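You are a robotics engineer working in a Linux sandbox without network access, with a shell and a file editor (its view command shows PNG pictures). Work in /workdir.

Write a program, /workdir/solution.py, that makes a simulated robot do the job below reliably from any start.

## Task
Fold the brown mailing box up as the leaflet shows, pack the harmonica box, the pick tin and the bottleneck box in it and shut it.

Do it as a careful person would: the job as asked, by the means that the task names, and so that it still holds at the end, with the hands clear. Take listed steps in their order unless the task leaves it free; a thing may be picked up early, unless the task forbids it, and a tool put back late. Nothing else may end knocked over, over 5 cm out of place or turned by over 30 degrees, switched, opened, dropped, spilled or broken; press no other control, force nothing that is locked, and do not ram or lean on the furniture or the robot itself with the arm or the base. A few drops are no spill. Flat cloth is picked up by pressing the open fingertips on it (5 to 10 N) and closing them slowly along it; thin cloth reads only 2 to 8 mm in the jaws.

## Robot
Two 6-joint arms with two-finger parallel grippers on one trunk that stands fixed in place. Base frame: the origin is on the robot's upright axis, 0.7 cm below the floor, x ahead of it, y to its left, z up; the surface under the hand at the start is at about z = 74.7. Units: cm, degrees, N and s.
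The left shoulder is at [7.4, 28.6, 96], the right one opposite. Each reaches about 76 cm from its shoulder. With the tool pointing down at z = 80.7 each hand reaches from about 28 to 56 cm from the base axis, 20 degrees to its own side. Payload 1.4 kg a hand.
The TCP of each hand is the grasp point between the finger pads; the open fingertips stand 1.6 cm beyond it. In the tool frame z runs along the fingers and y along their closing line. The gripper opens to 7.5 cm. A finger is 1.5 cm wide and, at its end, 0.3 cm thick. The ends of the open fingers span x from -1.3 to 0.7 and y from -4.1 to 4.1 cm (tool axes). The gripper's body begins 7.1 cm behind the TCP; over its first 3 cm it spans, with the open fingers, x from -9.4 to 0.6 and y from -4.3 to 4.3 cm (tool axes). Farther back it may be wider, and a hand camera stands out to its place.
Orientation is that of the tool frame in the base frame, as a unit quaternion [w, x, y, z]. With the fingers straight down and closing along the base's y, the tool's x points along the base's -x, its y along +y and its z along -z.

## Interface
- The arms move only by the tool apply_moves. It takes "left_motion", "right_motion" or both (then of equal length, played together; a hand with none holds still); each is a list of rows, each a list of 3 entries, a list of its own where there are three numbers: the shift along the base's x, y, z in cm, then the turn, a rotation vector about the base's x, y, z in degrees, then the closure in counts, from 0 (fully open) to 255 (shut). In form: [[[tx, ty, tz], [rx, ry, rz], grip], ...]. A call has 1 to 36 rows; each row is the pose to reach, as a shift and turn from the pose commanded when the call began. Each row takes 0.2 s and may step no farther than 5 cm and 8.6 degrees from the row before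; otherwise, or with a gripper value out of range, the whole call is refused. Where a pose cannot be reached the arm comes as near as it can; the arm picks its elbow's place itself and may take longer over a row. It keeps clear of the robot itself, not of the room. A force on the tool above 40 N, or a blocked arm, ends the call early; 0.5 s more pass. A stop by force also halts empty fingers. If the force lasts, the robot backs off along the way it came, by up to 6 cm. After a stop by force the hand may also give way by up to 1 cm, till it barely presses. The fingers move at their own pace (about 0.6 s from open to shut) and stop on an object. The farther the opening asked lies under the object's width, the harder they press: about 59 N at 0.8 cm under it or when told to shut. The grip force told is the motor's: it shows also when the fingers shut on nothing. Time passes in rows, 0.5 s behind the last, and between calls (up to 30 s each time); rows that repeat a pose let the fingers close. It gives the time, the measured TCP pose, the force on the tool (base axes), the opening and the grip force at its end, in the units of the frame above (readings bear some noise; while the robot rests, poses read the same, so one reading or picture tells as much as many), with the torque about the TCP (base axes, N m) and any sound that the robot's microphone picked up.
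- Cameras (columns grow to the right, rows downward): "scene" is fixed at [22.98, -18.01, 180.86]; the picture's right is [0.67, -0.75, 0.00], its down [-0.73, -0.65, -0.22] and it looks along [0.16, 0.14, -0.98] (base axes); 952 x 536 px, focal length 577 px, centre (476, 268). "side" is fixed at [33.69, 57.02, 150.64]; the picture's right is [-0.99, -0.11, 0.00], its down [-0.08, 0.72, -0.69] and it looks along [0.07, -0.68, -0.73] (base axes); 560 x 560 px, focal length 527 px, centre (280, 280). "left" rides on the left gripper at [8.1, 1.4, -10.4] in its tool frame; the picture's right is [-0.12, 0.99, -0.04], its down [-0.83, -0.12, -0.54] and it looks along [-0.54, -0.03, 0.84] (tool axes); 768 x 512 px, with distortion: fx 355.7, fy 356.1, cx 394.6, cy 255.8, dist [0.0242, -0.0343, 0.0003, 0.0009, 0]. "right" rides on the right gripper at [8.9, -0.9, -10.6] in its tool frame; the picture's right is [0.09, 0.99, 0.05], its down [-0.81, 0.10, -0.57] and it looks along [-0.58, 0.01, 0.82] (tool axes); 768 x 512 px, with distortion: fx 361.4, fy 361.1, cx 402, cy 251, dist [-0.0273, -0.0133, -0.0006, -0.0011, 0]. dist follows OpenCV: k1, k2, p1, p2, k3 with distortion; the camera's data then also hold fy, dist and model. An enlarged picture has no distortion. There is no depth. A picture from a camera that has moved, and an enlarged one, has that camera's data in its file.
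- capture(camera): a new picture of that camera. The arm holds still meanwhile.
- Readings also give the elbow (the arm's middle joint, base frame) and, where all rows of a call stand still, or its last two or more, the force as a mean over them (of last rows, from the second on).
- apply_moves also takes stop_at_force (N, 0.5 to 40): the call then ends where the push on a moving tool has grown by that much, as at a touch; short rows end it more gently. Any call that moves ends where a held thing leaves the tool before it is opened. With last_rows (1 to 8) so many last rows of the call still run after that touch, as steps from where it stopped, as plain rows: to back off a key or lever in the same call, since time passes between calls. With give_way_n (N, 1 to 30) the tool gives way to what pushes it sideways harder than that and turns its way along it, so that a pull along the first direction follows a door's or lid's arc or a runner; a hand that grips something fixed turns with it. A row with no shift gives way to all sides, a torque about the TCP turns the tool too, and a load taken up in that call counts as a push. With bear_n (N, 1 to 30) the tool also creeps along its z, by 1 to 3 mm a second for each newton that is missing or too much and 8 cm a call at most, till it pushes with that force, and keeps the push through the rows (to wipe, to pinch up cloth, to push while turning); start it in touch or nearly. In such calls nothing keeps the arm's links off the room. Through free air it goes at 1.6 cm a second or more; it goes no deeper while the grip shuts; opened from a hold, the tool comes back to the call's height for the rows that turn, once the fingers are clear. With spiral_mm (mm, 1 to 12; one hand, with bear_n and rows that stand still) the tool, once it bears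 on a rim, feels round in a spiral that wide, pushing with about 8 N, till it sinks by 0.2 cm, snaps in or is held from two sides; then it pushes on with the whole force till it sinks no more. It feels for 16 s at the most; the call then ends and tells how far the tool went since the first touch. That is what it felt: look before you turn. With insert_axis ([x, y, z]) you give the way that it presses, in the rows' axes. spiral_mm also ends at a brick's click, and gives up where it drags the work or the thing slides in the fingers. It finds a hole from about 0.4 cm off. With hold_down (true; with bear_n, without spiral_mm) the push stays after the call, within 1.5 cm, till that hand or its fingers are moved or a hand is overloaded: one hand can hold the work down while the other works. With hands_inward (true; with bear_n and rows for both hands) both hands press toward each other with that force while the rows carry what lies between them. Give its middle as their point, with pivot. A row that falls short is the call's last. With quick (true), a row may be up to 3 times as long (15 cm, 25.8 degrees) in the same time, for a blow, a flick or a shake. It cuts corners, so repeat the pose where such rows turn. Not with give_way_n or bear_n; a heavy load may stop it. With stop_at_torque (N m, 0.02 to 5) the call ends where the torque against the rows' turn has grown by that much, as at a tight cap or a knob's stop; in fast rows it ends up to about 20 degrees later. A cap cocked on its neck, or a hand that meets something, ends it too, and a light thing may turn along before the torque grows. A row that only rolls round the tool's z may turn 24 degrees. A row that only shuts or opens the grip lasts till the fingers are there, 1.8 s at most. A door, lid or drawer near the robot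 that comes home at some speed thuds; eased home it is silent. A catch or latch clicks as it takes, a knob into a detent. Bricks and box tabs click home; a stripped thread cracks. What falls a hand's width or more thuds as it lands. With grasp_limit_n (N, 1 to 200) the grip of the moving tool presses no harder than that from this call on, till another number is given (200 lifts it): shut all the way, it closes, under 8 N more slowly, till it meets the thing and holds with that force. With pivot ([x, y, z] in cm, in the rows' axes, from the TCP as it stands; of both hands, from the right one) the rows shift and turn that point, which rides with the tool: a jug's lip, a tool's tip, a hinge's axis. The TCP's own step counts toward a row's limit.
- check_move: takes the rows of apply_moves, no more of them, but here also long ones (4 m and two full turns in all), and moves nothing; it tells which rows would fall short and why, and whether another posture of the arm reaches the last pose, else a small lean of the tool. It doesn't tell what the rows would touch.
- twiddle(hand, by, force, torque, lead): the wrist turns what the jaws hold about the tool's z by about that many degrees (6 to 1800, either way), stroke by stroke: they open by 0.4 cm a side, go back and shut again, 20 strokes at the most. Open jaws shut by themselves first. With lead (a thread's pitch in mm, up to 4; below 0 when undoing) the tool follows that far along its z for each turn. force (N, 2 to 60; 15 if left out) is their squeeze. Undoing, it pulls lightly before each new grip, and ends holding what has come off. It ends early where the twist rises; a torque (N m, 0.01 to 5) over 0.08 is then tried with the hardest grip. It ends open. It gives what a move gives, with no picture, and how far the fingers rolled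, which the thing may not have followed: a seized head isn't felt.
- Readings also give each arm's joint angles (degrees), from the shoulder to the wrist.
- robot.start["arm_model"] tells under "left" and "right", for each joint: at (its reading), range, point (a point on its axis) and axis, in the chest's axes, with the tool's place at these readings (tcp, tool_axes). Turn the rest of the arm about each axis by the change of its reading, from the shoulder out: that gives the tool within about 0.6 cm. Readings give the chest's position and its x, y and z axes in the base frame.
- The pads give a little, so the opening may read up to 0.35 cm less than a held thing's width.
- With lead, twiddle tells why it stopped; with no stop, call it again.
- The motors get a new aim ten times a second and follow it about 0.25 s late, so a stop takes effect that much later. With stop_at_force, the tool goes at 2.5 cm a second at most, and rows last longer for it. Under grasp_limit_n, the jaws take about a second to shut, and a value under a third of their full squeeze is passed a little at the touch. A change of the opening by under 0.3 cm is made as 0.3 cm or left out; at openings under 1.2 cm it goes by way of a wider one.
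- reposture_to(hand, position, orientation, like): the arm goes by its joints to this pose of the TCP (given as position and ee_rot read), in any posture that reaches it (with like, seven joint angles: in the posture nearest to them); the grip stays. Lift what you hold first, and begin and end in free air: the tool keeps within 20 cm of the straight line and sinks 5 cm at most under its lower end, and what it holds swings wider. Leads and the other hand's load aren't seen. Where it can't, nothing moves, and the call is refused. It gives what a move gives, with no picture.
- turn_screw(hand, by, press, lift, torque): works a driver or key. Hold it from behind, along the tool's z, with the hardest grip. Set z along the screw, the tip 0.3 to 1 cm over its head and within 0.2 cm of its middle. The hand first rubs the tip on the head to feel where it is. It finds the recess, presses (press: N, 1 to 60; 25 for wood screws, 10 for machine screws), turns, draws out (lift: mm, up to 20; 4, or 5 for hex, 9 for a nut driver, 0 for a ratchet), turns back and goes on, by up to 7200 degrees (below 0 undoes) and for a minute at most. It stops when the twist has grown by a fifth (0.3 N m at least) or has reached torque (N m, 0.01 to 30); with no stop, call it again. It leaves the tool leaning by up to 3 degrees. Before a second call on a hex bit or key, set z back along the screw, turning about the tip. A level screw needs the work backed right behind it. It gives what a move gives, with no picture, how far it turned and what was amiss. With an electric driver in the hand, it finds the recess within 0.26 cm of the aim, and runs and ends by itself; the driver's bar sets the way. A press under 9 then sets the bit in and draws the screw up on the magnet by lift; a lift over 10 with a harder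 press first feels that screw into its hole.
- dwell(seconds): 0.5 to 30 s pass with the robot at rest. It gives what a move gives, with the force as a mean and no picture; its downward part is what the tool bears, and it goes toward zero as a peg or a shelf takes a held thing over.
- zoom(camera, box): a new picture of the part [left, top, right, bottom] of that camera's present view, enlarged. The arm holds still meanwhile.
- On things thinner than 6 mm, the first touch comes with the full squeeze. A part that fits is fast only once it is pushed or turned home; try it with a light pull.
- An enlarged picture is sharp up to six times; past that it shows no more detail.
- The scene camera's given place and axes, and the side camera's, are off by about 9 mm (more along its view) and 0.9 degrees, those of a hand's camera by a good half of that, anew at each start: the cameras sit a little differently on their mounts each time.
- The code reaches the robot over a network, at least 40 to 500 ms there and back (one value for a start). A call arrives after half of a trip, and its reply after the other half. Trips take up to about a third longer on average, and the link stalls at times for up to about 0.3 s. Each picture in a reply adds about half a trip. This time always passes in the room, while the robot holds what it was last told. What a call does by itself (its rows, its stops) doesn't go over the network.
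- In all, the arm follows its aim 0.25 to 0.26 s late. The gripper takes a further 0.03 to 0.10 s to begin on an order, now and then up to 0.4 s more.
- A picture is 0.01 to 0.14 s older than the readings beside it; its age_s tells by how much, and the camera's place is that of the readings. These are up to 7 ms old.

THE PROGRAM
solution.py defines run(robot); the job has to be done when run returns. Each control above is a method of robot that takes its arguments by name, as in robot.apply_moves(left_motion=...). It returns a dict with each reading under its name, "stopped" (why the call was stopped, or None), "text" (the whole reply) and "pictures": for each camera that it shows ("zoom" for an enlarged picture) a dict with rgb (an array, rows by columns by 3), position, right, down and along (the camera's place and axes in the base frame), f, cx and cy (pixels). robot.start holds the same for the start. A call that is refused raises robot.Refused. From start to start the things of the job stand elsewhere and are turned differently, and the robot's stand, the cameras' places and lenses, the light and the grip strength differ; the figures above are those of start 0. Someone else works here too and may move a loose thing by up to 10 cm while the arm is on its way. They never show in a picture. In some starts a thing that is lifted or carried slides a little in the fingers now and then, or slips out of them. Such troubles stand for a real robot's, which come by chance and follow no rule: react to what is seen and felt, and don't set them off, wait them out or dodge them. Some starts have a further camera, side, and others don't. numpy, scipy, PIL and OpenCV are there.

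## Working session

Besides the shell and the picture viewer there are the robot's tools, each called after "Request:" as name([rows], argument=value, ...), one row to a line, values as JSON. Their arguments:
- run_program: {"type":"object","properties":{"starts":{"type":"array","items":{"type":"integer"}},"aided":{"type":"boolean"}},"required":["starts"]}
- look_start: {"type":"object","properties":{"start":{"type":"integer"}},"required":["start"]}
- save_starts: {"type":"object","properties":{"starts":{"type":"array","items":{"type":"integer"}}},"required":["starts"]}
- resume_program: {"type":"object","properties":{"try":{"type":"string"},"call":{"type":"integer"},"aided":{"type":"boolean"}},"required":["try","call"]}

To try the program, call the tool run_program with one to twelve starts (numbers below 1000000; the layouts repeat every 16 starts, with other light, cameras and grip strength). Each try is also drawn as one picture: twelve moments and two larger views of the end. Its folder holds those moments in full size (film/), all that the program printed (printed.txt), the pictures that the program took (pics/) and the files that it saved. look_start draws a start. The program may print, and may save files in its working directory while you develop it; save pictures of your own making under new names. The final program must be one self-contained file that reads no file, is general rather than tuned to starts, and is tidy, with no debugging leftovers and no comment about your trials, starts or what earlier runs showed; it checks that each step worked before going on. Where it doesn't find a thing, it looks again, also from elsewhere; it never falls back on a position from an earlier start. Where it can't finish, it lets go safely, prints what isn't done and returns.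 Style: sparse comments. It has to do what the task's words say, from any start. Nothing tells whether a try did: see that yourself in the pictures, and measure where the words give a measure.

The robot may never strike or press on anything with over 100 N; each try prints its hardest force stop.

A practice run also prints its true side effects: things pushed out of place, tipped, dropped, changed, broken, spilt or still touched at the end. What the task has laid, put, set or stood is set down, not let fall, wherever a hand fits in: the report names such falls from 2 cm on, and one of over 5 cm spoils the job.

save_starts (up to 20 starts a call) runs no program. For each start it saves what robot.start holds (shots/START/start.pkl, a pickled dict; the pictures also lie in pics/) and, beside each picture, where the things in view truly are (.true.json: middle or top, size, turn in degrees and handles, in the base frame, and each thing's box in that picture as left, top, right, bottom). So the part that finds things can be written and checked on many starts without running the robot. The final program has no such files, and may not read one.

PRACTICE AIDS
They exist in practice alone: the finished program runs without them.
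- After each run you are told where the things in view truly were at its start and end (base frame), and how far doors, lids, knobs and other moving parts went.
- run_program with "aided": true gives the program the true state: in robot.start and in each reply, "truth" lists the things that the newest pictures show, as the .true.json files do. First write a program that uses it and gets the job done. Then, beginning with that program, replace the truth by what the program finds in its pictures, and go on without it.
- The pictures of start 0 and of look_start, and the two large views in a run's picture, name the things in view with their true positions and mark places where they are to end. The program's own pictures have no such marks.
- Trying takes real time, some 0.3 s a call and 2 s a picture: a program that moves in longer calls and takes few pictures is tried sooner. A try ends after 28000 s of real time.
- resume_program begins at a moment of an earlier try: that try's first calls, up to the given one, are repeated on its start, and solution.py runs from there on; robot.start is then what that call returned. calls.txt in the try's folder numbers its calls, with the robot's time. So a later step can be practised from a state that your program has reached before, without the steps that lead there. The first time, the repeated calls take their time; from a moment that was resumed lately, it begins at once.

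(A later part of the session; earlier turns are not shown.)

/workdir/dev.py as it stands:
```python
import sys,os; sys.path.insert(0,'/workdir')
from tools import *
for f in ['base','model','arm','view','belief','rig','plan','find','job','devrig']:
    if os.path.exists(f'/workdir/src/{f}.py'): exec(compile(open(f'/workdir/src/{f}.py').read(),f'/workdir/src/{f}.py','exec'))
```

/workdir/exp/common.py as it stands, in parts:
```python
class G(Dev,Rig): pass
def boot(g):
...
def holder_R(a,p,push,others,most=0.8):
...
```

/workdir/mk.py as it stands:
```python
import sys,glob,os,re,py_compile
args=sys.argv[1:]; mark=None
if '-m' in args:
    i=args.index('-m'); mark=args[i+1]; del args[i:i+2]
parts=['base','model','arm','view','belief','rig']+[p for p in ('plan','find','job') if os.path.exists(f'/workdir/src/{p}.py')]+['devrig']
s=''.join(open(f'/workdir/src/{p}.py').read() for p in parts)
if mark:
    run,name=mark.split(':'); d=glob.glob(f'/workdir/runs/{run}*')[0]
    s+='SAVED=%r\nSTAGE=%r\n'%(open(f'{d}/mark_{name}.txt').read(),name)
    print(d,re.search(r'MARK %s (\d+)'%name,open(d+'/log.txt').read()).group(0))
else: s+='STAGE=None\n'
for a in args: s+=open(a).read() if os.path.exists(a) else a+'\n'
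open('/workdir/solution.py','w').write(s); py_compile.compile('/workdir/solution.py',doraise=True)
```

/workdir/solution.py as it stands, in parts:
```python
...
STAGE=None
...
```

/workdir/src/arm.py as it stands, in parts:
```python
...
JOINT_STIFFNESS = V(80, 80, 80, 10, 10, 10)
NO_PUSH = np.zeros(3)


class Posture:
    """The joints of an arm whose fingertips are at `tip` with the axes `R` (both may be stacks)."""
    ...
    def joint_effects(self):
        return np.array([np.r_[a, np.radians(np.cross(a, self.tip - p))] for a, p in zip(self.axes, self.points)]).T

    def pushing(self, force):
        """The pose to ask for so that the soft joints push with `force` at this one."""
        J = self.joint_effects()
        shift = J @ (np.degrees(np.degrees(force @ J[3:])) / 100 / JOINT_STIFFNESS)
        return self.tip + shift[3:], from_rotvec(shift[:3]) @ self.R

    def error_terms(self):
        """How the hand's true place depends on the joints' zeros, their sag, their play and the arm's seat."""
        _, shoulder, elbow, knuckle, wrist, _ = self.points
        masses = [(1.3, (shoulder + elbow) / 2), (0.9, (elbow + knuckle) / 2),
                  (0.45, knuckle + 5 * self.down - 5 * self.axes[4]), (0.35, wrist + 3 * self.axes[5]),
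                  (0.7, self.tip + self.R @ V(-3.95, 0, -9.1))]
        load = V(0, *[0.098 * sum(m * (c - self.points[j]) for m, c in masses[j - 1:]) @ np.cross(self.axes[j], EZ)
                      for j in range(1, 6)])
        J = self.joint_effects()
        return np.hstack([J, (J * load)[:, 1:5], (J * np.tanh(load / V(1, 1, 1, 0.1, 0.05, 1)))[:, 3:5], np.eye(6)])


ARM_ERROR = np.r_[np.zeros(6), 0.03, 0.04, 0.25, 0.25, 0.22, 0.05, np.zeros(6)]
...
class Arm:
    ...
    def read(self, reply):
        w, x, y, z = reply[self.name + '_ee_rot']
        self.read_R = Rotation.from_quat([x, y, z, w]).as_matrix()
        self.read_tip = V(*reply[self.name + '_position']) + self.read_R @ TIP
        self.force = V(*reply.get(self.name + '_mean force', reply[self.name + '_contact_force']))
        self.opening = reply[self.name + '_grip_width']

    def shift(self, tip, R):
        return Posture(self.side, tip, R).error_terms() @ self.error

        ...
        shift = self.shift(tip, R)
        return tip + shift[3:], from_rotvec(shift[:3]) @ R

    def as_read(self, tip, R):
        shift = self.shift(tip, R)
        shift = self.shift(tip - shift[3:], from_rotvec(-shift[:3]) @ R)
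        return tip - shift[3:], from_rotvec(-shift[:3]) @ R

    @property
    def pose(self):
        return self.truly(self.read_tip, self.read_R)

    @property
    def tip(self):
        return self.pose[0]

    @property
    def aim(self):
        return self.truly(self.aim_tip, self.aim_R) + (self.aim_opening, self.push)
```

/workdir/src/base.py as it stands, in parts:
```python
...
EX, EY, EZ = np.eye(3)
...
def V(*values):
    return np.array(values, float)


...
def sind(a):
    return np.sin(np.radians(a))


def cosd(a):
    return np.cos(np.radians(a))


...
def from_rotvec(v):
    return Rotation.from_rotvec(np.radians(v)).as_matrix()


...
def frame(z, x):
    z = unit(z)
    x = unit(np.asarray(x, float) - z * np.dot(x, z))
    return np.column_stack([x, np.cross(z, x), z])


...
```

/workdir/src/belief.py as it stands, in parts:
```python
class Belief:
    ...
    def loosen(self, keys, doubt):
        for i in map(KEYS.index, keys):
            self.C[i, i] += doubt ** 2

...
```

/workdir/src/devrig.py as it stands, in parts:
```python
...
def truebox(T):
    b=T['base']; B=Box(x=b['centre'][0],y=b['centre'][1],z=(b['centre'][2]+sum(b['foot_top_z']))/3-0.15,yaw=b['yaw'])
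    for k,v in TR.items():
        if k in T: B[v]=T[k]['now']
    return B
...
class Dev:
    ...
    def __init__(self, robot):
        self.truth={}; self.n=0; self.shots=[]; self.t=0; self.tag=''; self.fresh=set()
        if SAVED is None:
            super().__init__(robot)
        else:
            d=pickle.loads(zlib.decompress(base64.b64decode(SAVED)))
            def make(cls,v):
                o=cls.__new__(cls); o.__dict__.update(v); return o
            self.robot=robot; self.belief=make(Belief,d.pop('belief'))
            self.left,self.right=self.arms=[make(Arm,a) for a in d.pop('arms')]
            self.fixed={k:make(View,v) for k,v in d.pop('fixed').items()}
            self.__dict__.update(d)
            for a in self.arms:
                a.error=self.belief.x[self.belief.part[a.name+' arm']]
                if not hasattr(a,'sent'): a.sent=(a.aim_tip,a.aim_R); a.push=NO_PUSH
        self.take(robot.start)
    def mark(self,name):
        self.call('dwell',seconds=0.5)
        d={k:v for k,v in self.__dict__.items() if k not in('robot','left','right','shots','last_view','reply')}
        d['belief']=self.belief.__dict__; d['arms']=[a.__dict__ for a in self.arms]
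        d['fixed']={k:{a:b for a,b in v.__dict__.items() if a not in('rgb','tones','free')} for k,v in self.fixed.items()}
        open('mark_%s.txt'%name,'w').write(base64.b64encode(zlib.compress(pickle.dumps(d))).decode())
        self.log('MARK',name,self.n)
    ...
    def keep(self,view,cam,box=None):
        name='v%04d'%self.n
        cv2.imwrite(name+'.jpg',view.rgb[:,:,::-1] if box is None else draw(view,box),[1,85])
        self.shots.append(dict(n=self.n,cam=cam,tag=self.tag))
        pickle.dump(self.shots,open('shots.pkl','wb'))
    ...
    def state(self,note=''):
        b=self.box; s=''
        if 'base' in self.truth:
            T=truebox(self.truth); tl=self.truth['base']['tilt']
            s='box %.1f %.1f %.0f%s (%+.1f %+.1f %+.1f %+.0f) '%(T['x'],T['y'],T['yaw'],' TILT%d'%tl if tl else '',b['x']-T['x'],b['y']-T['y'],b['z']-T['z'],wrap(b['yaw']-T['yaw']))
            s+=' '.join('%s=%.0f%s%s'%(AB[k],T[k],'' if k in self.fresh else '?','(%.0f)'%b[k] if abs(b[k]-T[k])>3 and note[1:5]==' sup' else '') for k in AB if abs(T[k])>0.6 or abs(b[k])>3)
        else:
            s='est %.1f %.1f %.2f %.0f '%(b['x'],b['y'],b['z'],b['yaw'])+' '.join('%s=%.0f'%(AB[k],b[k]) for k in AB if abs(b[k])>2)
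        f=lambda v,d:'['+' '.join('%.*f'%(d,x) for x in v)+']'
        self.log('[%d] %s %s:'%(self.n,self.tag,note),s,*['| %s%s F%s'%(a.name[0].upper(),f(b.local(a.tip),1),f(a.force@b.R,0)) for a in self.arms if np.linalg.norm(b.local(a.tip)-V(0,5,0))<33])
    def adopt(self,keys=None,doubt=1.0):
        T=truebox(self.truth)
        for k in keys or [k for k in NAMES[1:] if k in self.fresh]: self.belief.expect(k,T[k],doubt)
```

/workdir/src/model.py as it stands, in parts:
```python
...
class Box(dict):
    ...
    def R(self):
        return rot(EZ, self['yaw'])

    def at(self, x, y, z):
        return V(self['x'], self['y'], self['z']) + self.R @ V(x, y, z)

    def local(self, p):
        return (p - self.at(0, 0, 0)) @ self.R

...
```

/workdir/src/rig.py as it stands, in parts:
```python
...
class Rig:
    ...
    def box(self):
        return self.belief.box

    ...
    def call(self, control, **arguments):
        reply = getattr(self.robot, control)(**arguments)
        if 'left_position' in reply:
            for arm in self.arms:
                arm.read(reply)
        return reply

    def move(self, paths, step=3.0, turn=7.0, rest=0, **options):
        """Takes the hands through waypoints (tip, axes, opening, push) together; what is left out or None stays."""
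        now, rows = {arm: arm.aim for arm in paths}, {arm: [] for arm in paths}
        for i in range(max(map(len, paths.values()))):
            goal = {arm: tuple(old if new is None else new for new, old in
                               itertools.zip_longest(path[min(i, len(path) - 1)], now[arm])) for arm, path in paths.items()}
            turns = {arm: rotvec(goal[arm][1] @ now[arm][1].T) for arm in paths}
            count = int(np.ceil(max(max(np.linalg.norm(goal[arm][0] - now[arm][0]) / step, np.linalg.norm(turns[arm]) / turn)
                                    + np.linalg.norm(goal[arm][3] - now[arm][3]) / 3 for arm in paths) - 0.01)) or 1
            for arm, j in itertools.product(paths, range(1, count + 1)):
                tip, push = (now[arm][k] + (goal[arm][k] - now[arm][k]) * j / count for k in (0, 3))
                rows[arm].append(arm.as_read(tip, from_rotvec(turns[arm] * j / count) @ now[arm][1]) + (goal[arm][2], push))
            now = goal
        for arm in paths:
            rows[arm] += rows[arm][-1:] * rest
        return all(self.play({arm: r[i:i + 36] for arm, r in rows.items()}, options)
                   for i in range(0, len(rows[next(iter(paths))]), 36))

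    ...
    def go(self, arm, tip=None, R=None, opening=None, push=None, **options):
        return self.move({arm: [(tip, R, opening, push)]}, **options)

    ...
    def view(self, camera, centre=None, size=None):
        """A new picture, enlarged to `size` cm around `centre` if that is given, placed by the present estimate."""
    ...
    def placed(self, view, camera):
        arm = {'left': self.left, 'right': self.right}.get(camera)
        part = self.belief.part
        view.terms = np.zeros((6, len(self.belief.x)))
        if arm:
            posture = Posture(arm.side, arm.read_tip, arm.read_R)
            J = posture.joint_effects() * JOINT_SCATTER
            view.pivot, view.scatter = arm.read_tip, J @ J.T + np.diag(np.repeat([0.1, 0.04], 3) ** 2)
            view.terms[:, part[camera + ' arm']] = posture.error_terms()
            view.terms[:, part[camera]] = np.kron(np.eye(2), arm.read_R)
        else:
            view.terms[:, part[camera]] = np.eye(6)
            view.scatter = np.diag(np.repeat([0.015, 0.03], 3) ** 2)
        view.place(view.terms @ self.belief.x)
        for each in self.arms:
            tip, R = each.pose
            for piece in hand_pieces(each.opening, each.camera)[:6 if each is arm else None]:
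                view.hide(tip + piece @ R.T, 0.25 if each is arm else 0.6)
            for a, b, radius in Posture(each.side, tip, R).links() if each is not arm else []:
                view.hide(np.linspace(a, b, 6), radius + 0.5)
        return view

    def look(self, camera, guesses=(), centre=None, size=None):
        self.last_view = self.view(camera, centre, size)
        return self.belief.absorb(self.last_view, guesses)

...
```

```bash
cd /workdir && ./lg | sed 's/box[^)]*)//'
```

```text
runs/020_start14
fingers True [-0.    0.01  0.01  0.41  0.29 -0.55]
[5] cal l sup 0.74:   | L[0.2 2.9 12.5] F[0 0 1]
fingers True [-0.24 -0.19 -0.14  0.41  0.26 -0.59]
[9] cal l sup 0.83:   | L[-0.0 3.2 8.9] F[-7 -0 -1]
[11] cal l sup 0.75:   | L[0.1 2.7 5.5] F[-0 -0 -1]
fingers True [ 0.06 -0.01 -0.05 -0.4  -0.35  0.99]
[16] cal r sup 0.85:   | R[-0.7 3.4 12.3] F[0 4 -0]
fingers True [-0.08 -0.27 -0.11 -0.41 -0.36  0.95]
[20] cal r sup 0.83:   | R[-0.2 3.2 8.4] F[0 -2 -0]
[22] cal r sup 0.90:   | R[0.2 3.1 5.5] F[1 6 -0]
[24] cal s sup 0.77:  
[25] cal s sup 0.82:  
[ 0.12 -0.2  -0.12  0.66 -0.89 -1.54  0.02  0.04  0.25  0.24  0.22  0.03 -0.   -0.11  0.01  0.03 -0.02 -0.15 -0.88  0.07 -0.13  0.54 -1.21 -1.72  0.03  0.04  0.24  0.25  0.22  0.04  0.04 -0.05  0.04  0.02 -0.14 -0.08
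 -0.44 -0.29 -0.13  0.48  0.26 -0.67  0.57  0.03 -0.08 -0.38 -0.34  0.93 -0.56  0.28  0.27  0.56 -0.14 -0.99  0.45 -0.24 -0.63 -0.16 -0.61  0.11]
MARK boot 26
[ -8.3   19.79 141.32   5.1   -9.51 -56.04]
[29] tilt 0.50 push 7 l sup 0.74:   | L[12.3 0.9 3.7] F[-1 -2 -0] | R[-2.8 0.7 -0.5] F[-2 4 22]
[32] tilt 0.50 push 7 push:   | L[10.3 0.8 1.7] F[10 2 8] | R[-2.8 0.7 -0.5] F[-2 5 21]
[33] tilt 0.50 push 7 a 25:   | L[5.9 -1.2 5.8] F[-3 -2 -2] | R[-2.8 0.7 -0.5] F[-2 6 20]
[34] tilt 0.50 push 7 dwell:   | L[5.8 -1.2 5.9] F[-1 -1 -0] | R[-2.8 0.7 -0.5] F[-2 5 21]
[35] tilt 0.50 push 7 dwell:   | L[5.8 -1.2 5.9] F[-1 -1 0] | R[-2.8 0.7 -0.5] F[-2 5 21]
[36] tilt 0.50 push 7 rel:   | L[7.7 -1.0 6.8] F[0 1 -2] | R[-2.8 0.7 -0.5] F[-2 5 20]
[38] tilt 0.30 push 7 l sup 0.73:   | L[11.5 0.4 3.3] F[-2 -5 -1] | R[-2.8 0.7 -0.5] F[-2 5 21]
[41] tilt 0.30 push 7 push:   | L[10.0 0.7 1.0] F[9 2 3] | R[-2.8 0.7 -0.5] F[-2 5 20]
[42] tilt 0.30 push 7 a 25:   | L[7.5 0.0 3.2] F[1 1 0] | R[-2.8 0.7 -0.5] F[-1 4 21]
[43] tilt 0.30 push 7 dwell:   | L[5.4 -1.0 4.1] F[-1 -2 -3] | R[-2.8 0.7 -0.5] F[-2 5 21]
[44] tilt 0.30 push 7 dwell:   | L[5.4 -1.0 4.2] F[-1 -2 -3] | R[-2.8 0.7 -0.5] F[-2 5 20]
[45] tilt 0.30 push 7 rel:   | L[7.3 -0.9 5.4] F[1 2 0] | R[-2.8 0.7 -0.5] F[-2 5 21]
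[47] tilt 0.15 push 7 l sup 0.69:   | L[11.5 0.5 2.7] F[-3 -3 -3] | R[-2.8 0.7 -0.5] F[-2 6 21]
[50] tilt 0.15 push 7 push:   | L[9.8 0.5 0.4] F[11 2 7] | R[-2.8 0.6 -0.5] F[-2 5 20]
[51] tilt 0.15 push 7 a 25:  S+=10 | L[9.7 0.5 1.4] F[10 -0 -7] | R[-2.8 0.6 -0.5] F[-2 5 22]
[52] tilt 0.15 push 7 dwell:  S+=10 | L[9.7 0.5 1.4] F[7 -1 -4] | R[-2.8 0.6 -0.5] F[-2 5 21]
[53] tilt 0.15 push 7 dwell:  S+=10 | L[9.7 0.5 1.4] F[7 -1 -3] | R[-2.8 0.6 -0.5] F[-3 5 21]
[54] tilt 0.15 push 7 rel:   | L[11.5 0.6 2.3] F[-2 -1 -1] | R[-2.8 0.6 -0.5] F[-2 5 21]
[56] tilt 0.15 push 9 l sup 0.68:   | L[11.8 0.8 2.3] F[-1 -1 -1] | R[-2.8 0.6 -0.5] F[-3 4 21]
[59] tilt 0.15 push 9 push:   | L[9.7 0.8 0.4] F[13 2 7] | R[-2.8 0.6 -0.5] F[-2 5 20]
[60] tilt 0.15 push 9 a 40:   | L[4.8 -0.6 3.9] F[1 -0 -2] | R[-2.8 0.6 -0.5] F[-2 7 20]
[61] tilt 0.15 push 9 dwell:   | L[3.6 -1.0 4.5] F[1 -0 -1] | R[-2.8 0.6 -0.5] F[-2 5 21]
[62] tilt 0.15 push 9 dwell:   | L[3.6 -1.0 4.5] F[0 -0 -1] | R[-2.8 0.6 -0.5] F[-2 5 20]
[63] tilt 0.15 push 9 rel:   | L[5.5 -0.8 5.6] F[2 1 -0] | R[-2.8 0.6 -0.5] F[-2 5 20]
[65] tilt 0.30 push 9 l sup 0.73:   | L[11.9 0.8 3.2] F[-5 -3 -3] | R[-2.8 0.6 -0.5] F[-3 7 21]
[68] tilt 0.30 push 9 push:   | L[9.8 0.6 1.3] F[14 2 7] | R[-2.8 0.6 -0.5] F[-2 4 20]
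[69] tilt 0.30 push 9 a 40:   | L[3.8 -1.0 6.0] F[3 2 -0] | R[-2.7 0.6 -0.5] F[-2 4 22]
[70] tilt 0.30 push 9 dwell:   | L[3.8 -1.0 6.0] F[1 -0 -1] | R[-2.7 0.6 -0.5] F[-2 4 20]
[71] tilt 0.30 push 9 dwell:   | L[3.8 -1.0 6.0] F[0 -0 -1] | R[-2.7 0.6 -0.5] F[-2 4 20]
[72] tilt 0.30 push 9 rel:   | L[5.8 -0.7 7.1] F[2 2 -0] | R[-2.7 0.6 -0.5] F[-2 5 20]
[74] tilt 0.15 push 9 l sup 0.68:   | L[11.6 0.8 2.5] F[-4 -2 -0] | R[-2.7 0.6 -0.5] F[-3 6 21]
[77] tilt 0.15 push 9 push:   | L[9.7 0.8 0.4] F[13 2 10] | R[-2.8 0.6 -0.5] F[-2 5 20]
[78] tilt 0.15 push 9 a 60:   | L[3.5 -0.8 5.4] F[2 1 -2] | R[-2.7 0.6 -0.5] F[-2 4 22]
[79] tilt 0.15 push 9 dwell:   | L[3.5 -0.8 5.4] F[2 0 0] | R[-2.7 0.6 -0.5] F[-2 5 20]
[80] tilt 0.15 push 9 dwell:   | L[3.5 -0.8 5.4] F[1 0 0] | R[-2.7 0.6 -0.5] F[-2 4 20]
[81] tilt 0.15 push 9 rel:   | L[5.4 -0.5 6.5] F[2 2 -0] | R[-2.7 0.5 -0.5] F[-2 4 20]
[83] tilt 0.30 push 9 l sup 0.70:   | L[11.8 0.8 3.0] F[-5 -3 -3] | R[-2.7 0.5 -0.5] F[-3 6 20]
[86] tilt 0.30 push 9 push:   | L[9.8 0.6 1.0] F[13 2 8] | R[-2.8 0.5 -0.5] F[-2 4 20]
[87] tilt 0.30 push 9 a 60:   | L[4.4 -0.7 6.1] F[1 -1 1] | R[-2.7 0.5 -0.5] F[-2 4 20]
[88] tilt 0.30 push 9 dwell:   | L[4.4 -0.7 6.1] F[1 0 0] | R[-2.7 0.5 -0.5] F[-2 4 20]
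[89] tilt 0.30 push 9 dwell:   | L[4.4 -0.7 6.1] F[1 0 0] | R[-2.7 0.5 -0.5] F[-2 5 20]
[90] tilt 0.30 push 9 rel:   | L[6.3 -0.4 6.9] F[0 1 -1] | R[-2.7 0.5 -0.5] F[-2 4 20]
[91] tilt 0.30 push 9 rel10:   | L[6.3 -0.4 6.9] F[-0 1 -1] | R[-2.7 0.5 -0.5] F[-2 4 20]
MARK one 92
```

```bash
cd /workdir && python3 - <<'E'
s=open('src/arm.py').read()
a=s.index('    def pushing('); b=s.index('    def error_terms')
s=s[:a]+'''    def torques(self, push):
        """The joints' torques for a push, given as force (N) and moment (N cm) about the fingertips."""
        J = self.joint_effects()
        return (np.degrees(push[:3] @ J[3:]) + push[3:] @ J[:3]) / 100

    def pushing(self, push):
        """The pose to ask for so that the soft joints give that push at this one."""
        shift = self.joint_effects() @ np.degrees(self.torques(push) / JOINT_STIFFNESS)
        return self.tip + shift[3:], from_rotvec(shift[:3]) @ self.R

'''+s[b:]
s=s.replace("def error_terms(self):","def error_terms(self, push=NO_PUSH):")
s=s.replace("for j in range(1, 6)])\n","for j in range(1, 6)]) - self.torques(push)\n")
s=s.replace("NO_PUSH = np.zeros(3)\n",'''NO_PUSH = np.zeros(6)


def force(f, lever=(0, 0, 0)):
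    return np.r_[f, np.cross(lever, f)]
''')
a=s.index('    def shift('); b=s.index('    @property\n    def pose')
s=s[:a]+'''    def shift(self, tip, R, push):
        return Posture(self.side, tip, R).error_terms(push) @ self.error

    def truly(self, tip, R):
        shift = self.shift(tip, R, self.push)
        return tip + shift[3:], from_rotvec(shift[:3]) @ R

    def as_read(self, tip, R, push):
        shift = self.shift(tip, R, push)
        shift = self.shift(tip - shift[3:], from_rotvec(-shift[:3]) @ R, push)
        return tip - shift[3:], from_rotvec(-shift[:3]) @ R

'''+s[b:]
open('src/arm.py','w').write(s)
s=open('src/rig.py').read()
s=s.replace("np.linalg.norm(goal[arm][3] - now[arm][3]) / 3","np.linalg.norm((goal[arm][3] - now[arm][3])[:3]) / 3")
s=s.replace("@ now[arm][1]) + (goal","@ now[arm][1], push) + (goal")
s=s.replace("posture.error_terms()","posture.error_terms(arm.push)")
open('src/rig.py','w').write(s)
s=open('src/devrig.py').read()
s=s.replace("                if not hasattr(a,'sent'): a.sent=(a.aim_tip,a.aim_R); a.push=NO_PUSH\n","                if not hasattr(a,'sent'): a.sent=(a.aim_tip,a.aim_R); a.push=NO_PUSH\n                if len(a.push)==3: a.push=force(a.push)\n")
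s=s.replace("'| %s%s F%s'%(a.name[0].upper(),f(b.local(a.tip),1),f(a.force@b.R,0))","'| %s%s F%s w%.1f'%(a.name[0].upper(),f(b.local(a.tip),1),f(a.force@b.R,0),a.opening)")
open('src/devrig.py','w').write(s)
E
cat > tmp/a.py <<'E'
from dev import *
p=Posture(1,V(40,20,74),frame(V(0.5,0,-1),-EX))
print((p.error_terms(force(V(0,0,-15)))-p.error_terms())@ARM_ERROR, p.error_terms()@ARM_ERROR)
E
./py tmp/a.py
cat > exp/e5.py <<'E'
def run(robot):
    g=G(robot); A,H=g.arms
    if STAGE is None: boot(g)
    b=g.box; P=lambda *a:g.box.at(*a); O=lambda z,x: g.box.R@frame(z,x); F=lambda *a: g.box.R@V(*a)
    OR=lambda t: O(V(sind(t),0,-cosd(t)),V(0,1,0))
    out=lambda t: F(cosd(t),0,sind(t))
    w=6.0; y=0
    assert g.go(A,P(12,0,8),OR(-6),w)
    for press,grip,top in ((15,10,20),(15,10,35),(15,10,50)):
        g.tag='%d %d'%(press,grip)
        if truebox(g.truth)['side+']>3: break
        g.go(A,P(14.3,y,2)-out(-6)*w/2,OR(-6),w); g.belief.loosen(['x','y','yaw'],0.5)
        g.look(A.name)
        g.go(A,P(14.3,y,0)-out(-6)*w/2,OR(-6),push=force(F(0,0,-1)),rest=1); g.state('down')
        g.go(A,P(13.5,y,0)-out(-6)*w/2,push=force(F(-1.5,0,-1)),rest=1); g.state('in')
        o=A.tip+out(-6)*w/2; o[2]=g.box['z']
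        g.go(A,o-out(-3)*w/2,OR(-3),push=force(F(0,0,-press)),rest=1); g.state('press')
        g.keep(g.view(A.name,A.tip,8),A.name)
        g.go(A,opening=4.5,rest=4,grasp_limit_n=grip); g.state('squeeze')
        w2=A.opening; i=A.tip-out(-3)*w2/2; i[2]=g.box['z']+0.3
        for t in range(2,top+3,5):
            g.go(A,i+out(t)*A.opening/2,OR(t),push=force(F(0,0,-press),-out(t)*w2/2),rest=1); g.state('t %d'%t)
            if t==12: g.keep(g.view(A.name,A.tip,8),A.name)
            if t>10 and truebox(g.truth)['side+']<2: break
        g.go(A,opening=7.5,rest=2); g.state('open')
        g.move({A:[(None,None,None,NO_PUSH),(A.tip+F(0,0,4),)]}); g.state('rel')
    g.call('dwell',seconds=10); g.state('rel10')
    g.mark('one')
E
python3 mk.py -m 020:boot exp/common.py exp/e5.py
```

```text
[-0.19 -0.98  0.06  0.46 -0.11  0.23] [ 0.2   0.79 -0.03 -0.38  0.1  -0.24]
/workdir/runs/020_start14 MARK boot 26
```

Request:
resume_program(try="020_start14", call=26, aided=true)

```text
start 14: the program ran to its end; ended at 83 s after 38 calls; force stops 0; side effects: none; picture: runs/021_start14/film.png
truly, at the start (base frame, cm): brown mailing box middle [41.0, 12.0, 74.0], turned 137.0 degrees; harmonica box middle [60.7, -0.9, 76.1], turned 42.0 degrees; brown mailing box inside top [40.9, 11.9, 74.2], turned 137.0 degrees; pick tin middle [64.0, -6.7, 75.9], turned -154.0 degrees; bottleneck box middle [70.3, -10.8, 76.3], turned -91.0 degrees; brown mailing box right side middle [32.9, 19.7, 74.0], turned to 0.0 degrees (shut 90.0, open 0.0); brown mailing box right front ear middle [41.0, 28.3, 74.0], turned to -0.0 degrees (shut 90.0, open 0.0); brown mailing box right back ear middle [24.9, 11.3, 74.0], turned to 0.0 degrees (shut 90.0, open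 0.0); brown mailing box front wall middle [49.1, 20.6, 74.0], turned to -0.0 degrees (shut 90.0, open 0.0); brown mailing box back wall middle [33.0, 3.5, 74.0], turned to -0.0 degrees (shut 90.0, open 0.0); brown mailing box wall top middle [51.1, 22.7, 74.0], turned to -0.0 degrees (shut 90.0, open 0.0); brown mailing box inner wall middle [53.0, 24.7, 74.0], turned to 0.0 degrees (shut 90.0, open 0.0); brown mailing box left side middle [49.2, 4.3, 74.0], turned to -0.0 degrees (shut 90.0, open 0.0); teal band t-shirt middle [43.1, -50.0, 77.0], its own corners (two of the hem, then the upper outer ends) [[35.3, -51.2, 74.0], [42.4, -49.7, 74.0], [49.0, -59.3, 74.0], [37.0, -42.8, 74.0]], the middle of its top edge [51.7, -51.4, 74.4], 20% lying open; brown mailing box left front ear middle [57.2, 12.9, 74.0], turned to -0.0 degrees (shut 90.0, open 0.0); brown mailing box left back ear middle [41.1, -4.1, 74.0], turned to 0.0 degrees (shut 90.0, open 0.0)
truly, at the end (base frame, cm): brown mailing box middle [41.9, 11.3, 74.0], turned 135.0 degrees; harmonica box middle [60.7, -0.9, 76.1], turned 42.0 degrees; brown mailing box inside top [41.8, 11.2, 74.2], turned 135.0 degrees; pick tin middle [64.0, -6.7, 75.9], turned -154.0 degrees; bottleneck box middle [70.3, -10.8, 76.3], turned -91.0 degrees; brown mailing box right side middle [34.0, 19.2, 74.2], turned to 3.5 degrees (shut 90.0, open 0.0); brown mailing box right front ear middle [42.3, 27.5, 74.2], turned to 0.1 degrees (shut 90.0, open 0.0); brown mailing box right back ear middle [25.8, 10.9, 74.2], turned to 0.1 degrees (shut 90.0, open 0.0); brown mailing box front wall middle [50.2, 19.6, 74.0], turned to 0.0 degrees (shut 90.0, open 0.0); brown mailing box back wall middle [33.6, 3.0, 74.0],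 turned to 0.0 degrees (shut 90.0, open 0.0); brown mailing box wall top middle [52.3, 21.6, 74.0], turned to -0.0 degrees (shut 90.0, open 0.0); brown mailing box inner wall middle [54.3, 23.6, 74.0], turned to -0.0 degrees (shut 90.0, open 0.0); brown mailing box left side middle [49.9, 3.3, 74.0], turned to 0.0 degrees (shut 90.0, open 0.0); brown mailing box right lid wing middle [18.3, 2.0, 74.0], turned to 0.0 degrees (shut 90.0, open 0.0); brown mailing box left front ear middle [58.2, 11.7, 74.0], turned to 0.0 degrees (shut 90.0, open 0.0); brown mailing box left back ear middle [41.6, -4.9, 74.0], turned to 0.0 degrees (shut 90.0, open 0.0)
truly, parts that move: brown mailing box right side turns from 90 (shut) to 0 (open) degrees: 0 at the start, 0 to 15.9 on the way, 3.5 at the end; brown mailing box right front ear turns from 90 (shut) to 0 (open) degrees: -0 at the start, -0 to 0.1 on the way, 0.1 at the end; brown mailing box right back ear turns from 90 (shut) to 0 (open) degrees: 0 at the start, 0 to 0.1 on the way, 0.1 at the end; brown mailing box front wall turns from 90 (shut) to 0 (open) degrees: -0 at the start, -0 to -0 on the way, 0 at the end; brown mailing box back wall turns from 90 (shut) to 0 (open) degrees: -0 at the start, -0 to -0 on the way, 0 at the end; brown mailing box wall top turns from 90 (shut) to 0 (open) degrees: -0 at the start, -0 to -0 on the way, -0 at the end; brown mailing box inner wall turns from 90 (shut) to 0 (open) degrees: 0 at the start, 0 to 0 on the way, -0 at the end; brown mailing box left side turns from 90 (shut) to 0 (open) degrees: -0 at the start, -0 to -0 on the way, 0 at the end
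```

```bash
cd /workdir && ./lg | sed 's/box[^)]*)//'; python3 tools.py -n 'n>27' -c 3 -H 300
```

```text
runs/021_start14
[29] 15 10 l sup 0.71:   | L[11.1 0.1 2.7] F[1 -0 4] w6.0
[30] 15 10 down:   | L[11.4 0.2 0.6] F[0 0 1] w6.0
[31] 15 10 in:   | L[9.5 -0.2 0.7] F[-0 -1 2] w6.0
[32] 15 10 press:   | L[9.5 -0.4 0.3] F[-1 0 15] w6.0
[35] 15 10 squeeze:   | L[10.2 -0.3 0.2] F[-0 -1 16] w4.4
[36] 15 10 t 2:   | L[10.2 -0.3 0.2] F[1 1 13] w4.4
[37] 15 10 t 7:   | L[10.2 -0.3 0.4] F[2 -0 12] w4.4
[38] 15 10 t 12:   | L[10.1 -0.3 0.6] F[1 1 12] w4.4
[41] 15 10 open:   | L[11.5 -0.3 1.1] F[2 -1 17] w7.4
[42] 15 10 rel:   | L[11.4 -0.3 5.0] F[-3 -1 -2] w7.5
[44] 15 10 l sup 0.74:   | L[11.4 0.2 2.3] F[-1 -0 1] w6.0
[45] 15 10 down:   | L[11.5 0.1 0.4] F[1 0 1] w6.0
[46] 15 10 in:   | L[9.8 -0.3 0.5] F[1 0 -1] w6.0
[47] 15 10 press:   | L[9.9 -0.3 -0.0] F[0 1 13] w6.0
[50] 15 10 squeeze:   | L[9.9 -0.4 -0.0] F[1 0 14] w5.8
[51] 15 10 t 2:  S+=5 | L[9.9 -0.3 0.2] F[0 1 14] w5.6
[52] 15 10 t 7:  S+=11 | L[10.0 -0.4 0.5] F[4 3 15] w5.5
[53] 15 10 t 12:  S+=16 | L[9.9 -0.3 0.7] F[1 0 14] w5.5
[56] 15 10 t 17:  S+=4 | L[9.6 -0.4 0.8] F[2 1 13] w4.4
[57] 15 10 t 22:  S+=4 | L[9.5 -0.4 1.0] F[2 1 14] w4.4
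[58] 15 10 t 27:  S+=4 | L[9.4 -0.4 1.2] F[3 0 14] w4.4
[59] 15 10 t 32:  S+=4 | L[9.3 -0.3 1.4] F[6 -1 15] w4.4
[60] 15 10 t 37:  S+=4 | L[9.2 -0.3 1.6] F[3 0 14] w4.4
[61] 15 10 open:  S+=4 | L[10.2 -0.4 2.6] F[3 -0 17] w7.3
[62] 15 10 rel:  S+=4 | L[10.1 -0.5 6.6] F[-4 -2 -1] w7.5
[63] 15 10 rel10:  S+=4 | L[10.1 -0.5 6.6] F[-2 -1 -0] w7.5
MARK one 64
/workdir/runs/021_start14 6
```

View /workdir/tmp/v.png

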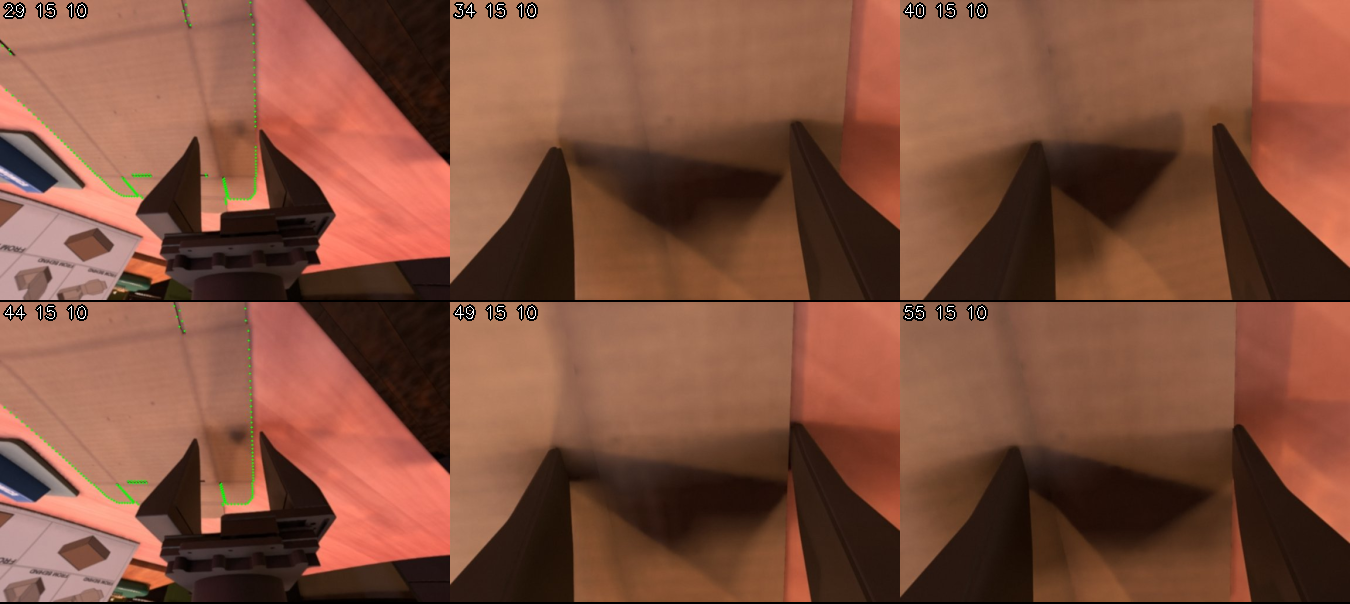

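```bash
cd /workdir && cat > exp/e5.py <<'E'
def run(robot):
    g=G(robot); A,H=g.arms
    if STAGE is None: boot(g)
    b=g.box; P=lambda *a:g.box.at(*a); O=lambda z,x: g.box.R@frame(z,x); F=lambda *a: g.box.R@V(*a)
    OR=lambda t: O(V(sind(t),0,-cosd(t)),V(0,1,0))
    out=lambda t: F(cosd(t),0,sind(t))
    w=6.0; y=0
    assert g.go(A,P(12,0,8),OR(-6),w)
    for press,grip,top in ((24,18,35),(24,18,35),(24,14,35)):
        g.tag='%d %d'%(press,grip)
        if truebox(g.truth)['side+']>3: break
        g.go(A,P(14.3,y,2)-out(-6)*w/2,OR(-6),w); g.belief.loosen(['x','y','yaw'],0.5)
        g.look(A.name)
        g.go(A,P(14.3,y,0)-out(-6)*w/2,OR(-6),push=force(F(0,0,-4),out(0)*3),rest=1); g.state('down')
        g.go(A,P(13.5,y,0)-out(-6)*w/2,push=force(F(-3,0,-4),out(0)*3),rest=1); g.state('in')
        o=A.tip+out(-6)*w/2; o[2]=g.box['z']
        g.go(A,o-out(-3)*w/2,OR(-3),push=force(F(0,0,-press)),rest=1); g.state('press')
        g.go(A,opening=4.5,rest=4,grasp_limit_n=grip); g.state('squeeze')
        w2=A.opening; i=A.tip-out(-3)*w2/2; i[2]=g.box['z']+0.3
        for t in range(2,top+3,7):
            g.go(A,i+out(t)*A.opening/2,OR(t),push=force(F(0,0,-press),-out(t)*w2/2),rest=1); g.state('t %d'%t)
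            if t>8 and A.opening<4.7: break
        g.go(A,opening=7.5,rest=2); g.state('open')
        g.move({A:[(None,None,None,NO_PUSH),(A.tip+F(0,0,4),)]}); g.state('rel')
    g.mark('lifted')
    if truebox(g.truth)['side+']<8: return
    g.go(A,P(17,0,5),OR(-50),0); g.adopt(['side+'],2); g.belief.loosen(['x','y','yaw'],1); g.look(A.name)
    hp=force(F(0,0,-14))
    RH=holder_R(H,P(-3,0,0.3),hp,[(P(3,0,3),OR(-50))])
    assert g.move({H:[(P(-3,0,10),RH,0),(P(-3,0,1.5),),(P(-3,0,0.3),),(None,None,None,hp)]},rest=1)
    g.move({A:[(P(16,0,0.4),),(P(13.2,0,0.4),)]},step=1,rest=1); g.state('under')
    arc=lambda a,r=4.2,o=0.5: P(8.65+r*cosd(a)+o*sind(a),0,0.15+r*sind(a)-o*cosd(a))
    for a in (25,45,25,45,65,45,25,45,65,90,65,45,65,90,110,90,65,45,65,90,110,130,110,90,65,45):
        g.go(A,arc(a),step=1,rest=2); g.state('a %d'%a)
    g.call('dwell',seconds=20); g.state('rel20')
    g.mark('one')
E
python3 mk.py -m 020:boot exp/common.py exp/e5.py
```

```text
/workdir/runs/020_start14 MARK boot 26
```

Request:
resume_program(try="020_start14", call=26, aided=true)

```text
start 14: the program ran to its end; ended at 114 s after 47 calls; force stops 0; side effects: wj box is still touched; picture: runs/022_start14/film.png
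truly, at the start (base frame, cm): brown mailing box middle [41.0, 12.0, 74.0], turned 137.0 degrees; harmonica box middle [60.7, -0.9, 76.1], turned 42.0 degrees; brown mailing box inside top [40.9, 11.9, 74.2], turned 137.0 degrees; pick tin middle [64.0, -6.7, 75.9], turned -154.0 degrees; bottleneck box middle [70.3, -10.8, 76.3], turned -91.0 degrees; brown mailing box right side middle [32.9, 19.7, 74.0], turned to 0.0 degrees (shut 90.0, open 0.0); brown mailing box right front ear middle [41.0, 28.3, 74.0], turned to -0.0 degrees (shut 90.0, open 0.0); brown mailing box right back ear middle [24.9, 11.3, 74.0], turned to 0.0 degrees (shut 90.0, open 0.0); brown mailing box front wall middle [49.1, 20.6, 74.0], turned to -0.0 degrees (shut 90.0, open 0.0); brown mailing box back wall middle [33.0, 3.5, 74.0], turned to -0.0 degrees (shut 90.0, open 0.0); brown mailing box wall top middle [51.1, 22.7, 74.0], turned to -0.0 degrees (shut 90.0, open 0.0); brown mailing box inner wall middle [53.0, 24.7, 74.0], turned to 0.0 degrees (shut 90.0, open 0.0); brown mailing box left side middle [49.2, 4.3, 74.0], turned to -0.0 degrees (shut 90.0, open 0.0); teal band t-shirt middle [43.1, -50.0, 77.0], its own corners (two of the hem, then the upper outer ends) [[35.3, -51.2, 74.0], [42.4, -49.7, 74.0], [49.0, -59.3, 74.0], [37.0, -42.8, 74.0]], the middle of its top edge [51.7, -51.4, 74.4], 20% lying open; brown mailing box left front ear middle [57.2, 12.9, 74.0], turned to -0.0 degrees (shut 90.0, open 0.0); brown mailing box left back ear middle [41.1, -4.1, 74.0], turned to 0.0 degrees (shut 90.0, open 0.0)
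truly, at the end (base frame, cm): brown mailing box middle [41.5, 11.5, 74.0], turned 136.0 degrees; harmonica box middle [60.7, -0.9, 76.1], turned 42.0 degrees; brown mailing box inside top [41.4, 11.4, 74.2], turned 136.0 degrees; pick tin middle [64.0, -6.7, 75.9], turned -154.0 degrees; bottleneck box middle [70.3, -10.8, 76.3], turned -91.0 degrees; brown mailing box right side middle [33.5, 19.3, 74.4], turned to 9.5 degrees (shut 90.0, open 0.0); brown mailing box left side middle [49.5, 3.7, 74.0], turned to 0.0 degrees (shut 90.0, open 0.0); brown mailing box right front ear middle [41.7, 27.7, 74.4], turned to 0.0 degrees (shut 90.0, open 0.0); brown mailing box front wall middle [49.7, 19.9, 74.0], turned to 0.1 degrees (shut 90.0, open 0.0); brown mailing box back wall middle [33.3, 3.1, 74.0], turned to 0.0 degrees (shut 90.0, open 0.0); brown mailing box right back ear middle [25.4, 11.0, 74.4], turned to 0.0 degrees (shut 90.0, open 0.0); brown mailing box left front ear middle [57.7, 12.1, 74.0], turned to 0.0 degrees (shut 90.0, open 0.0); brown mailing box left back ear middle [41.4, -4.6, 74.0], turned to 0.0 degrees (shut 90.0, open 0.0); brown mailing box wall top middle [51.7, 22.0, 74.0], turned to -0.0 degrees (shut 90.0, open 0.0); brown mailing box inner wall middle [53.7, 24.0, 74.0], turned to -0.0 degrees (shut 90.0, open 0.0); brown mailing box lid middle [25.5, -4.9, 74.0], turned to -0.0 degrees (shut 90.0, open 0.0)
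truly, parts that move: brown mailing box right side turns from 90 (shut) to 0 (open) degrees: 0 at the start, 0 to 34 on the way, 9.5 at the end; brown mailing box right front ear turns from 90 (shut) to 0 (open) degrees: -0 at the start, -0 to -0 on the way, 0 at the end; brown mailing box right back ear turns from 90 (shut) to 0 (open) degrees: 0 at the start, 0 to 0 on the way, 0 at the end; brown mailing box front wall turns from 90 (shut) to 0 (open) degrees: -0 at the start, -0 to 0.1 on the way, 0.1 at the end; brown mailing box back wall turns from 90 (shut) to 0 (open) degrees: -0 at the start, -0 to 0.1 on the way, 0 at the end; brown mailing box wall top turns from 90 (shut) to 0 (open) degrees: -0 at the start, -0 to -0 on the way, -0 at the end; brown mailing box inner wall turns from 90 (shut) to 0 (open) degrees: 0 at the start, 0 to 0 on the way, -0 at the end; brown mailing box left side turns from 90 (shut) to 0 (open) degrees: -0 at the start, -0 to -0 on the way, 0 at the end
```

```bash
cd /workdir && ./lg | sed 's/box[^)]*)//;s/| R.*//'
```

```text
runs/022_start14
[29] 24 18 l sup 0.72:   | L[11.0 0.0 2.7] F[-1 -2 4] w6.0
[30] 24 18 down:   | L[11.6 0.1 0.2] F[2 0 3] w6.0
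[31] 24 18 in:   | L[10.5 -0.0 0.2] F[5 -1 4] w6.0
[32] 24 18 press:   | L[10.4 -0.2 -0.0] F[1 -1 22] w6.0
[33] 24 18 squeeze:   | L[10.4 -0.2 -0.0] F[3 0 23] w5.9
[34] 24 18 t 2:  S+=6 | L[10.4 -0.2 0.2] F[2 1 23] w5.9
[35] 24 18 t 9:  S+=14 | L[10.4 -0.1 0.5] F[2 0 22] w5.8
[36] 24 18 t 16:  S+=22 | L[10.5 -0.3 0.9] F[3 2 24] w5.4
[37] 24 18 t 23:  S+=28 | L[10.6 -0.1 1.2] F[5 2 21] w4.9
[38] 24 18 t 30:  S+=34 | L[10.5 -0.1 1.5] F[6 1 23] w4.7
[39] 24 18 open:  S+=10 | L[11.5 -0.1 2.3] F[3 -1 25] w7.4
[40] 24 18 rel:  S+=10 | L[11.4 -0.2 6.3] F[-2 -1 -1] w7.5
MARK lifted 41
   !! [42] None ["left hand out of reach, approached as far as the arm can: row 12 (row 12: the arm would meet the robot's body; short by 0.4 cm and 4.0 degrees)"]
[43] 24 18 l sup 0.57:  S+=10 | L[17.1 0.4 5.1] F[0 4 3] w2.4
   !! [45] None ["left hand out of reach, approached as far as the arm can: row 1 (row 1: the arm would meet the robot's body; short by 1.1 cm and 0.0 degrees)"]
[45] 24 18 under:  S+=10 | L[17.0 0.4 5.2] F[-0 -0 -0] w0.0 
   !! [46] None ["left hand out of reach, approached as far as the arm can: row 1 (row 1: the arm would meet the robot's body; short by 0.9 cm and 0.0 degrees)"]
[46] 24 18 a 25:  S+=10 | L[17.0 0.4 5.2] F[-1 -0 -0] w0.0 
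   !! [47] None ["left hand out of reach, approached as far as the arm can: row 1 (row 1: the arm would meet the robot's body; short by 1.0 cm and 0.0 degrees)"]
[47] 24 18 a 45:  S+=10 | L[17.0 0.4 5.2] F[-0 1 0] w0.0 
   !! [48] None ["left hand out of reach, approached as far as the arm can: row 1 (row 1: the arm would meet the robot's body; short by 0.9 cm and 0.0 degrees)"]
[48] 24 18 a 25:  S+=10 | L[17.0 0.4 5.2] F[0 -1 -0] w0.0 
   !! [49] None ["left hand out of reach, approached as far as the arm can: row 1 (row 1: the arm would meet the robot's body; short by 0.9 cm and 0.0 degrees)"]
[49] 24 18 a 45:  S+=10 | L[17.0 0.4 5.2] F[-1 0 1] w0.0 
   !! [50] None ["left hand out of reach, approached as far as the arm can: row 1 (row 1: the arm would meet the robot's body; short by 0.8 cm and 0.0 degrees)"]
[50] 24 18 a 65:  S+=10 | L[17.0 0.4 5.2] F[-1 -0 0] w0.0 
   !! [51] None ["left hand out of reach, approached as far as the arm can: row 1 (row 1: the arm would meet the robot's body; short by 0.9 cm and 0.0 degrees)"]
[51] 24 18 a 45:  S+=10 | L[17.0 0.4 5.2] F[-0 -1 0] w0.0 
   !! [52] None ["left hand out of reach, approached as far as the arm can: row 1 (row 1: the arm would meet the robot's body; short by 1.0 cm and 0.0 degrees)"]
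[52] 24 18 a 25:  S+=10 | L[17.0 0.4 5.2] F[1 -1 1] w0.0 
   !! [53] None ["left hand out of reach, approached as far as the arm can: row 1 (row 1: the arm would meet the robot's body; short by 1.0 cm and 0.0 degrees)"]
[53] 24 18 a 45:  S+=10 | L[17.0 0.4 5.2] F[1 -0 -1] w0.0 
   !! [54] None ["left hand out of reach, approached as far as the arm can: row 1 (row 1: the arm would meet the robot's body; short by 0.8 cm and 0.0 degrees)"]
[54] 24 18 a 65:  S+=10 | L[17.0 0.4 5.2] F[2 -0 0] w0.0 
   !! [55] None ["left hand out of reach, approached as far as the arm can: row 1 (row 1: the arm would meet the robot's body; short by 0.8 cm and 0.0 degrees)"]
[55] 24 18 a 90:  S+=10 | L[16.9 0.5 5.2] F[-1 -0 -0] w0.0 
   !! [56] None ["left hand out of reach, approached as far as the arm can: row 1 (row 1: the arm would meet the robot's body; short by 1.0 cm and 0.0 degrees)"]
[56] 24 18 a 65:  S+=10 | L[16.9 0.5 5.2] F[1 -0 -0] w0.0 
   !! [57] None ["left hand out of reach, approached as far as the arm can: row 1 (row 1: the arm would meet the robot's body; short by 1.0 cm and 0.0 degrees)"]
[57] 24 18 a 45:  S+=10 | L[16.9 0.5 5.2] F[-0 -0 -0] w0.0 
   !! [58] None ["left hand out of reach, approached as far as the arm can: row 1 (row 1: the arm would meet the robot's body; short by 0.9 cm and 0.0 degrees)"]
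[58] 24 18 a 65:  S+=10 | L[16.9 0.5 5.2] F[1 -1 -0] w0.0 
   !! [59] None ["left hand out of reach, approached as far as the arm can: row 1 (row 1: the arm would meet the robot's body; short by 0.9 cm and 0.0 degrees)"]
[59] 24 18 a 90:  S+=10 | L[16.9 0.5 5.2] F[1 -1 -0] w0.0 
   !! [60] None ["left hand out of reach, approached as far as the arm can: row 1 (row 1: the arm would meet the robot's body; short by 0.8 cm and 0.0 degrees)"]
[60] 24 18 a 110:  S+=10 | L[16.9 0.5 5.2] F[1 -1 -1] w0.0 
   !! [61] None ["left hand out of reach, approached as far as the arm can: row 1 (row 1: the arm would meet the robot's body; short by 1.1 cm and 0.0 degrees)"]
[61] 24 18 a 90:  S+=10 | L[16.9 0.5 5.2] F[0 0 -0] w0.0 
   !! [62] None ["left hand out of reach, approached as far as the arm can: row 1 (row 1: the arm would meet the robot's body; short by 0.9 cm and 0.0 degrees)"]
[62] 24 18 a 65:  S+=10 | L[16.9 0.5 5.2] F[-0 -1 1] w0.0 
   !! [63] None ["left hand out of reach, approached as far as the arm can: row 1 (row 1: the arm would meet the robot's body; short by 0.9 cm and 0.0 degrees)"]
[63] 24 18 a 45:  S+=10 | L[16.9 0.5 5.2] F[1 -1 -0] w0.0 
   !! [64] None ["left hand out of reach, approached as far as the arm can: row 1 (row 1: the arm would meet the robot's body; short by 0.9 cm and 0.0 degrees)"]
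[64] 24 18 a 65:  S+=10 | L[16.9 0.5 5.2] F[-0 -0 0] w0.0 
[65] 24 18 a 90:  S+=10 | L[9.4 -0.1 4.3] F[1 1 1] w0.0 
[66] 24 18 a 110:  S+=10 | L[7.9 -0.1 4.2] F[2 1 2] w0.0 
[67] 24 18 a 130:  S+=10 | L[6.5 -0.2 3.6] F[2 0 2] w0.0 
[68] 24 18 a 110:  S+=10 | L[7.7 -0.3 4.0] F[-2 -0 -3] w0.0 
[69] 24 18 a 90:  S+=10 | L[9.0 -0.3 4.2] F[-2 -1 -2] w0.0 
[70] 24 18 a 65:  S+=10 | L[10.7 -0.4 3.8] F[-1 0 1] w0.0 
[71] 24 18 a 45:  S+=10 | L[11.8 -0.3 2.8] F[-1 0 2] w0.0 
[72] 24 18 rel20:  S+=10 | L[11.8 -0.3 2.8] F[-0 0 1] w0.0 
MARK one 73
```

```bash
cd /workdir && cat >> exp/common.py <<'E'
class S(G):
    def play(self,*a):
        if not super().play(*a): raise SystemExit
        return True
E
cat > exp/e6.py <<'E'
def run(robot):
    g=S(robot); A,H=g.arms
    b=g.box; P=lambda *a:g.box.at(*a); O=lambda z,x: g.box.R@frame(z,x); F=lambda *a: g.box.R@V(*a)
    y=-5
    g.go(A,P(16,y,4),O(V(-1,0.7,-1),V(0,1,0)),0); g.adopt(['side+'],2); g.belief.loosen(['x','y','yaw'],1); g.look(A.name)
    hp=force(F(0,0,-14))
    RH=holder_R(H,P(-3,-2,0.3),hp,[(P(3,y,3),A.aim[1])])
    assert g.move({H:[(P(-3,-2,10),RH,0),(P(-3,-2,1.5),),(P(-3,-2,0.3),),(None,None,None,hp)]},rest=1)
    g.move({A:[(P(15,y,0.3),),(P(13.0,y,0.3),)]},step=1,rest=1); g.state('under')
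    arc=lambda a,r=3.8,o=0.5: P(8.65+r*cosd(a)+o*sind(a),y,0.15+r*sind(a)-o*cosd(a))
    for a in (30,50,70,50,30,15,30,50,70,95,70,50,25,50,70,95,120,95,70,50,30,50,70,95,120,150,120,95,70,45):
        g.go(A,arc(a),step=1,rest=2); g.state('a %d'%a)
    g.call('dwell',seconds=20); g.state('rel20')
    g.mark('one')
E
python3 mk.py -m 022:lifted exp/common.py exp/e6.py
```

```text
/workdir/runs/022_start14 MARK lifted 41
```

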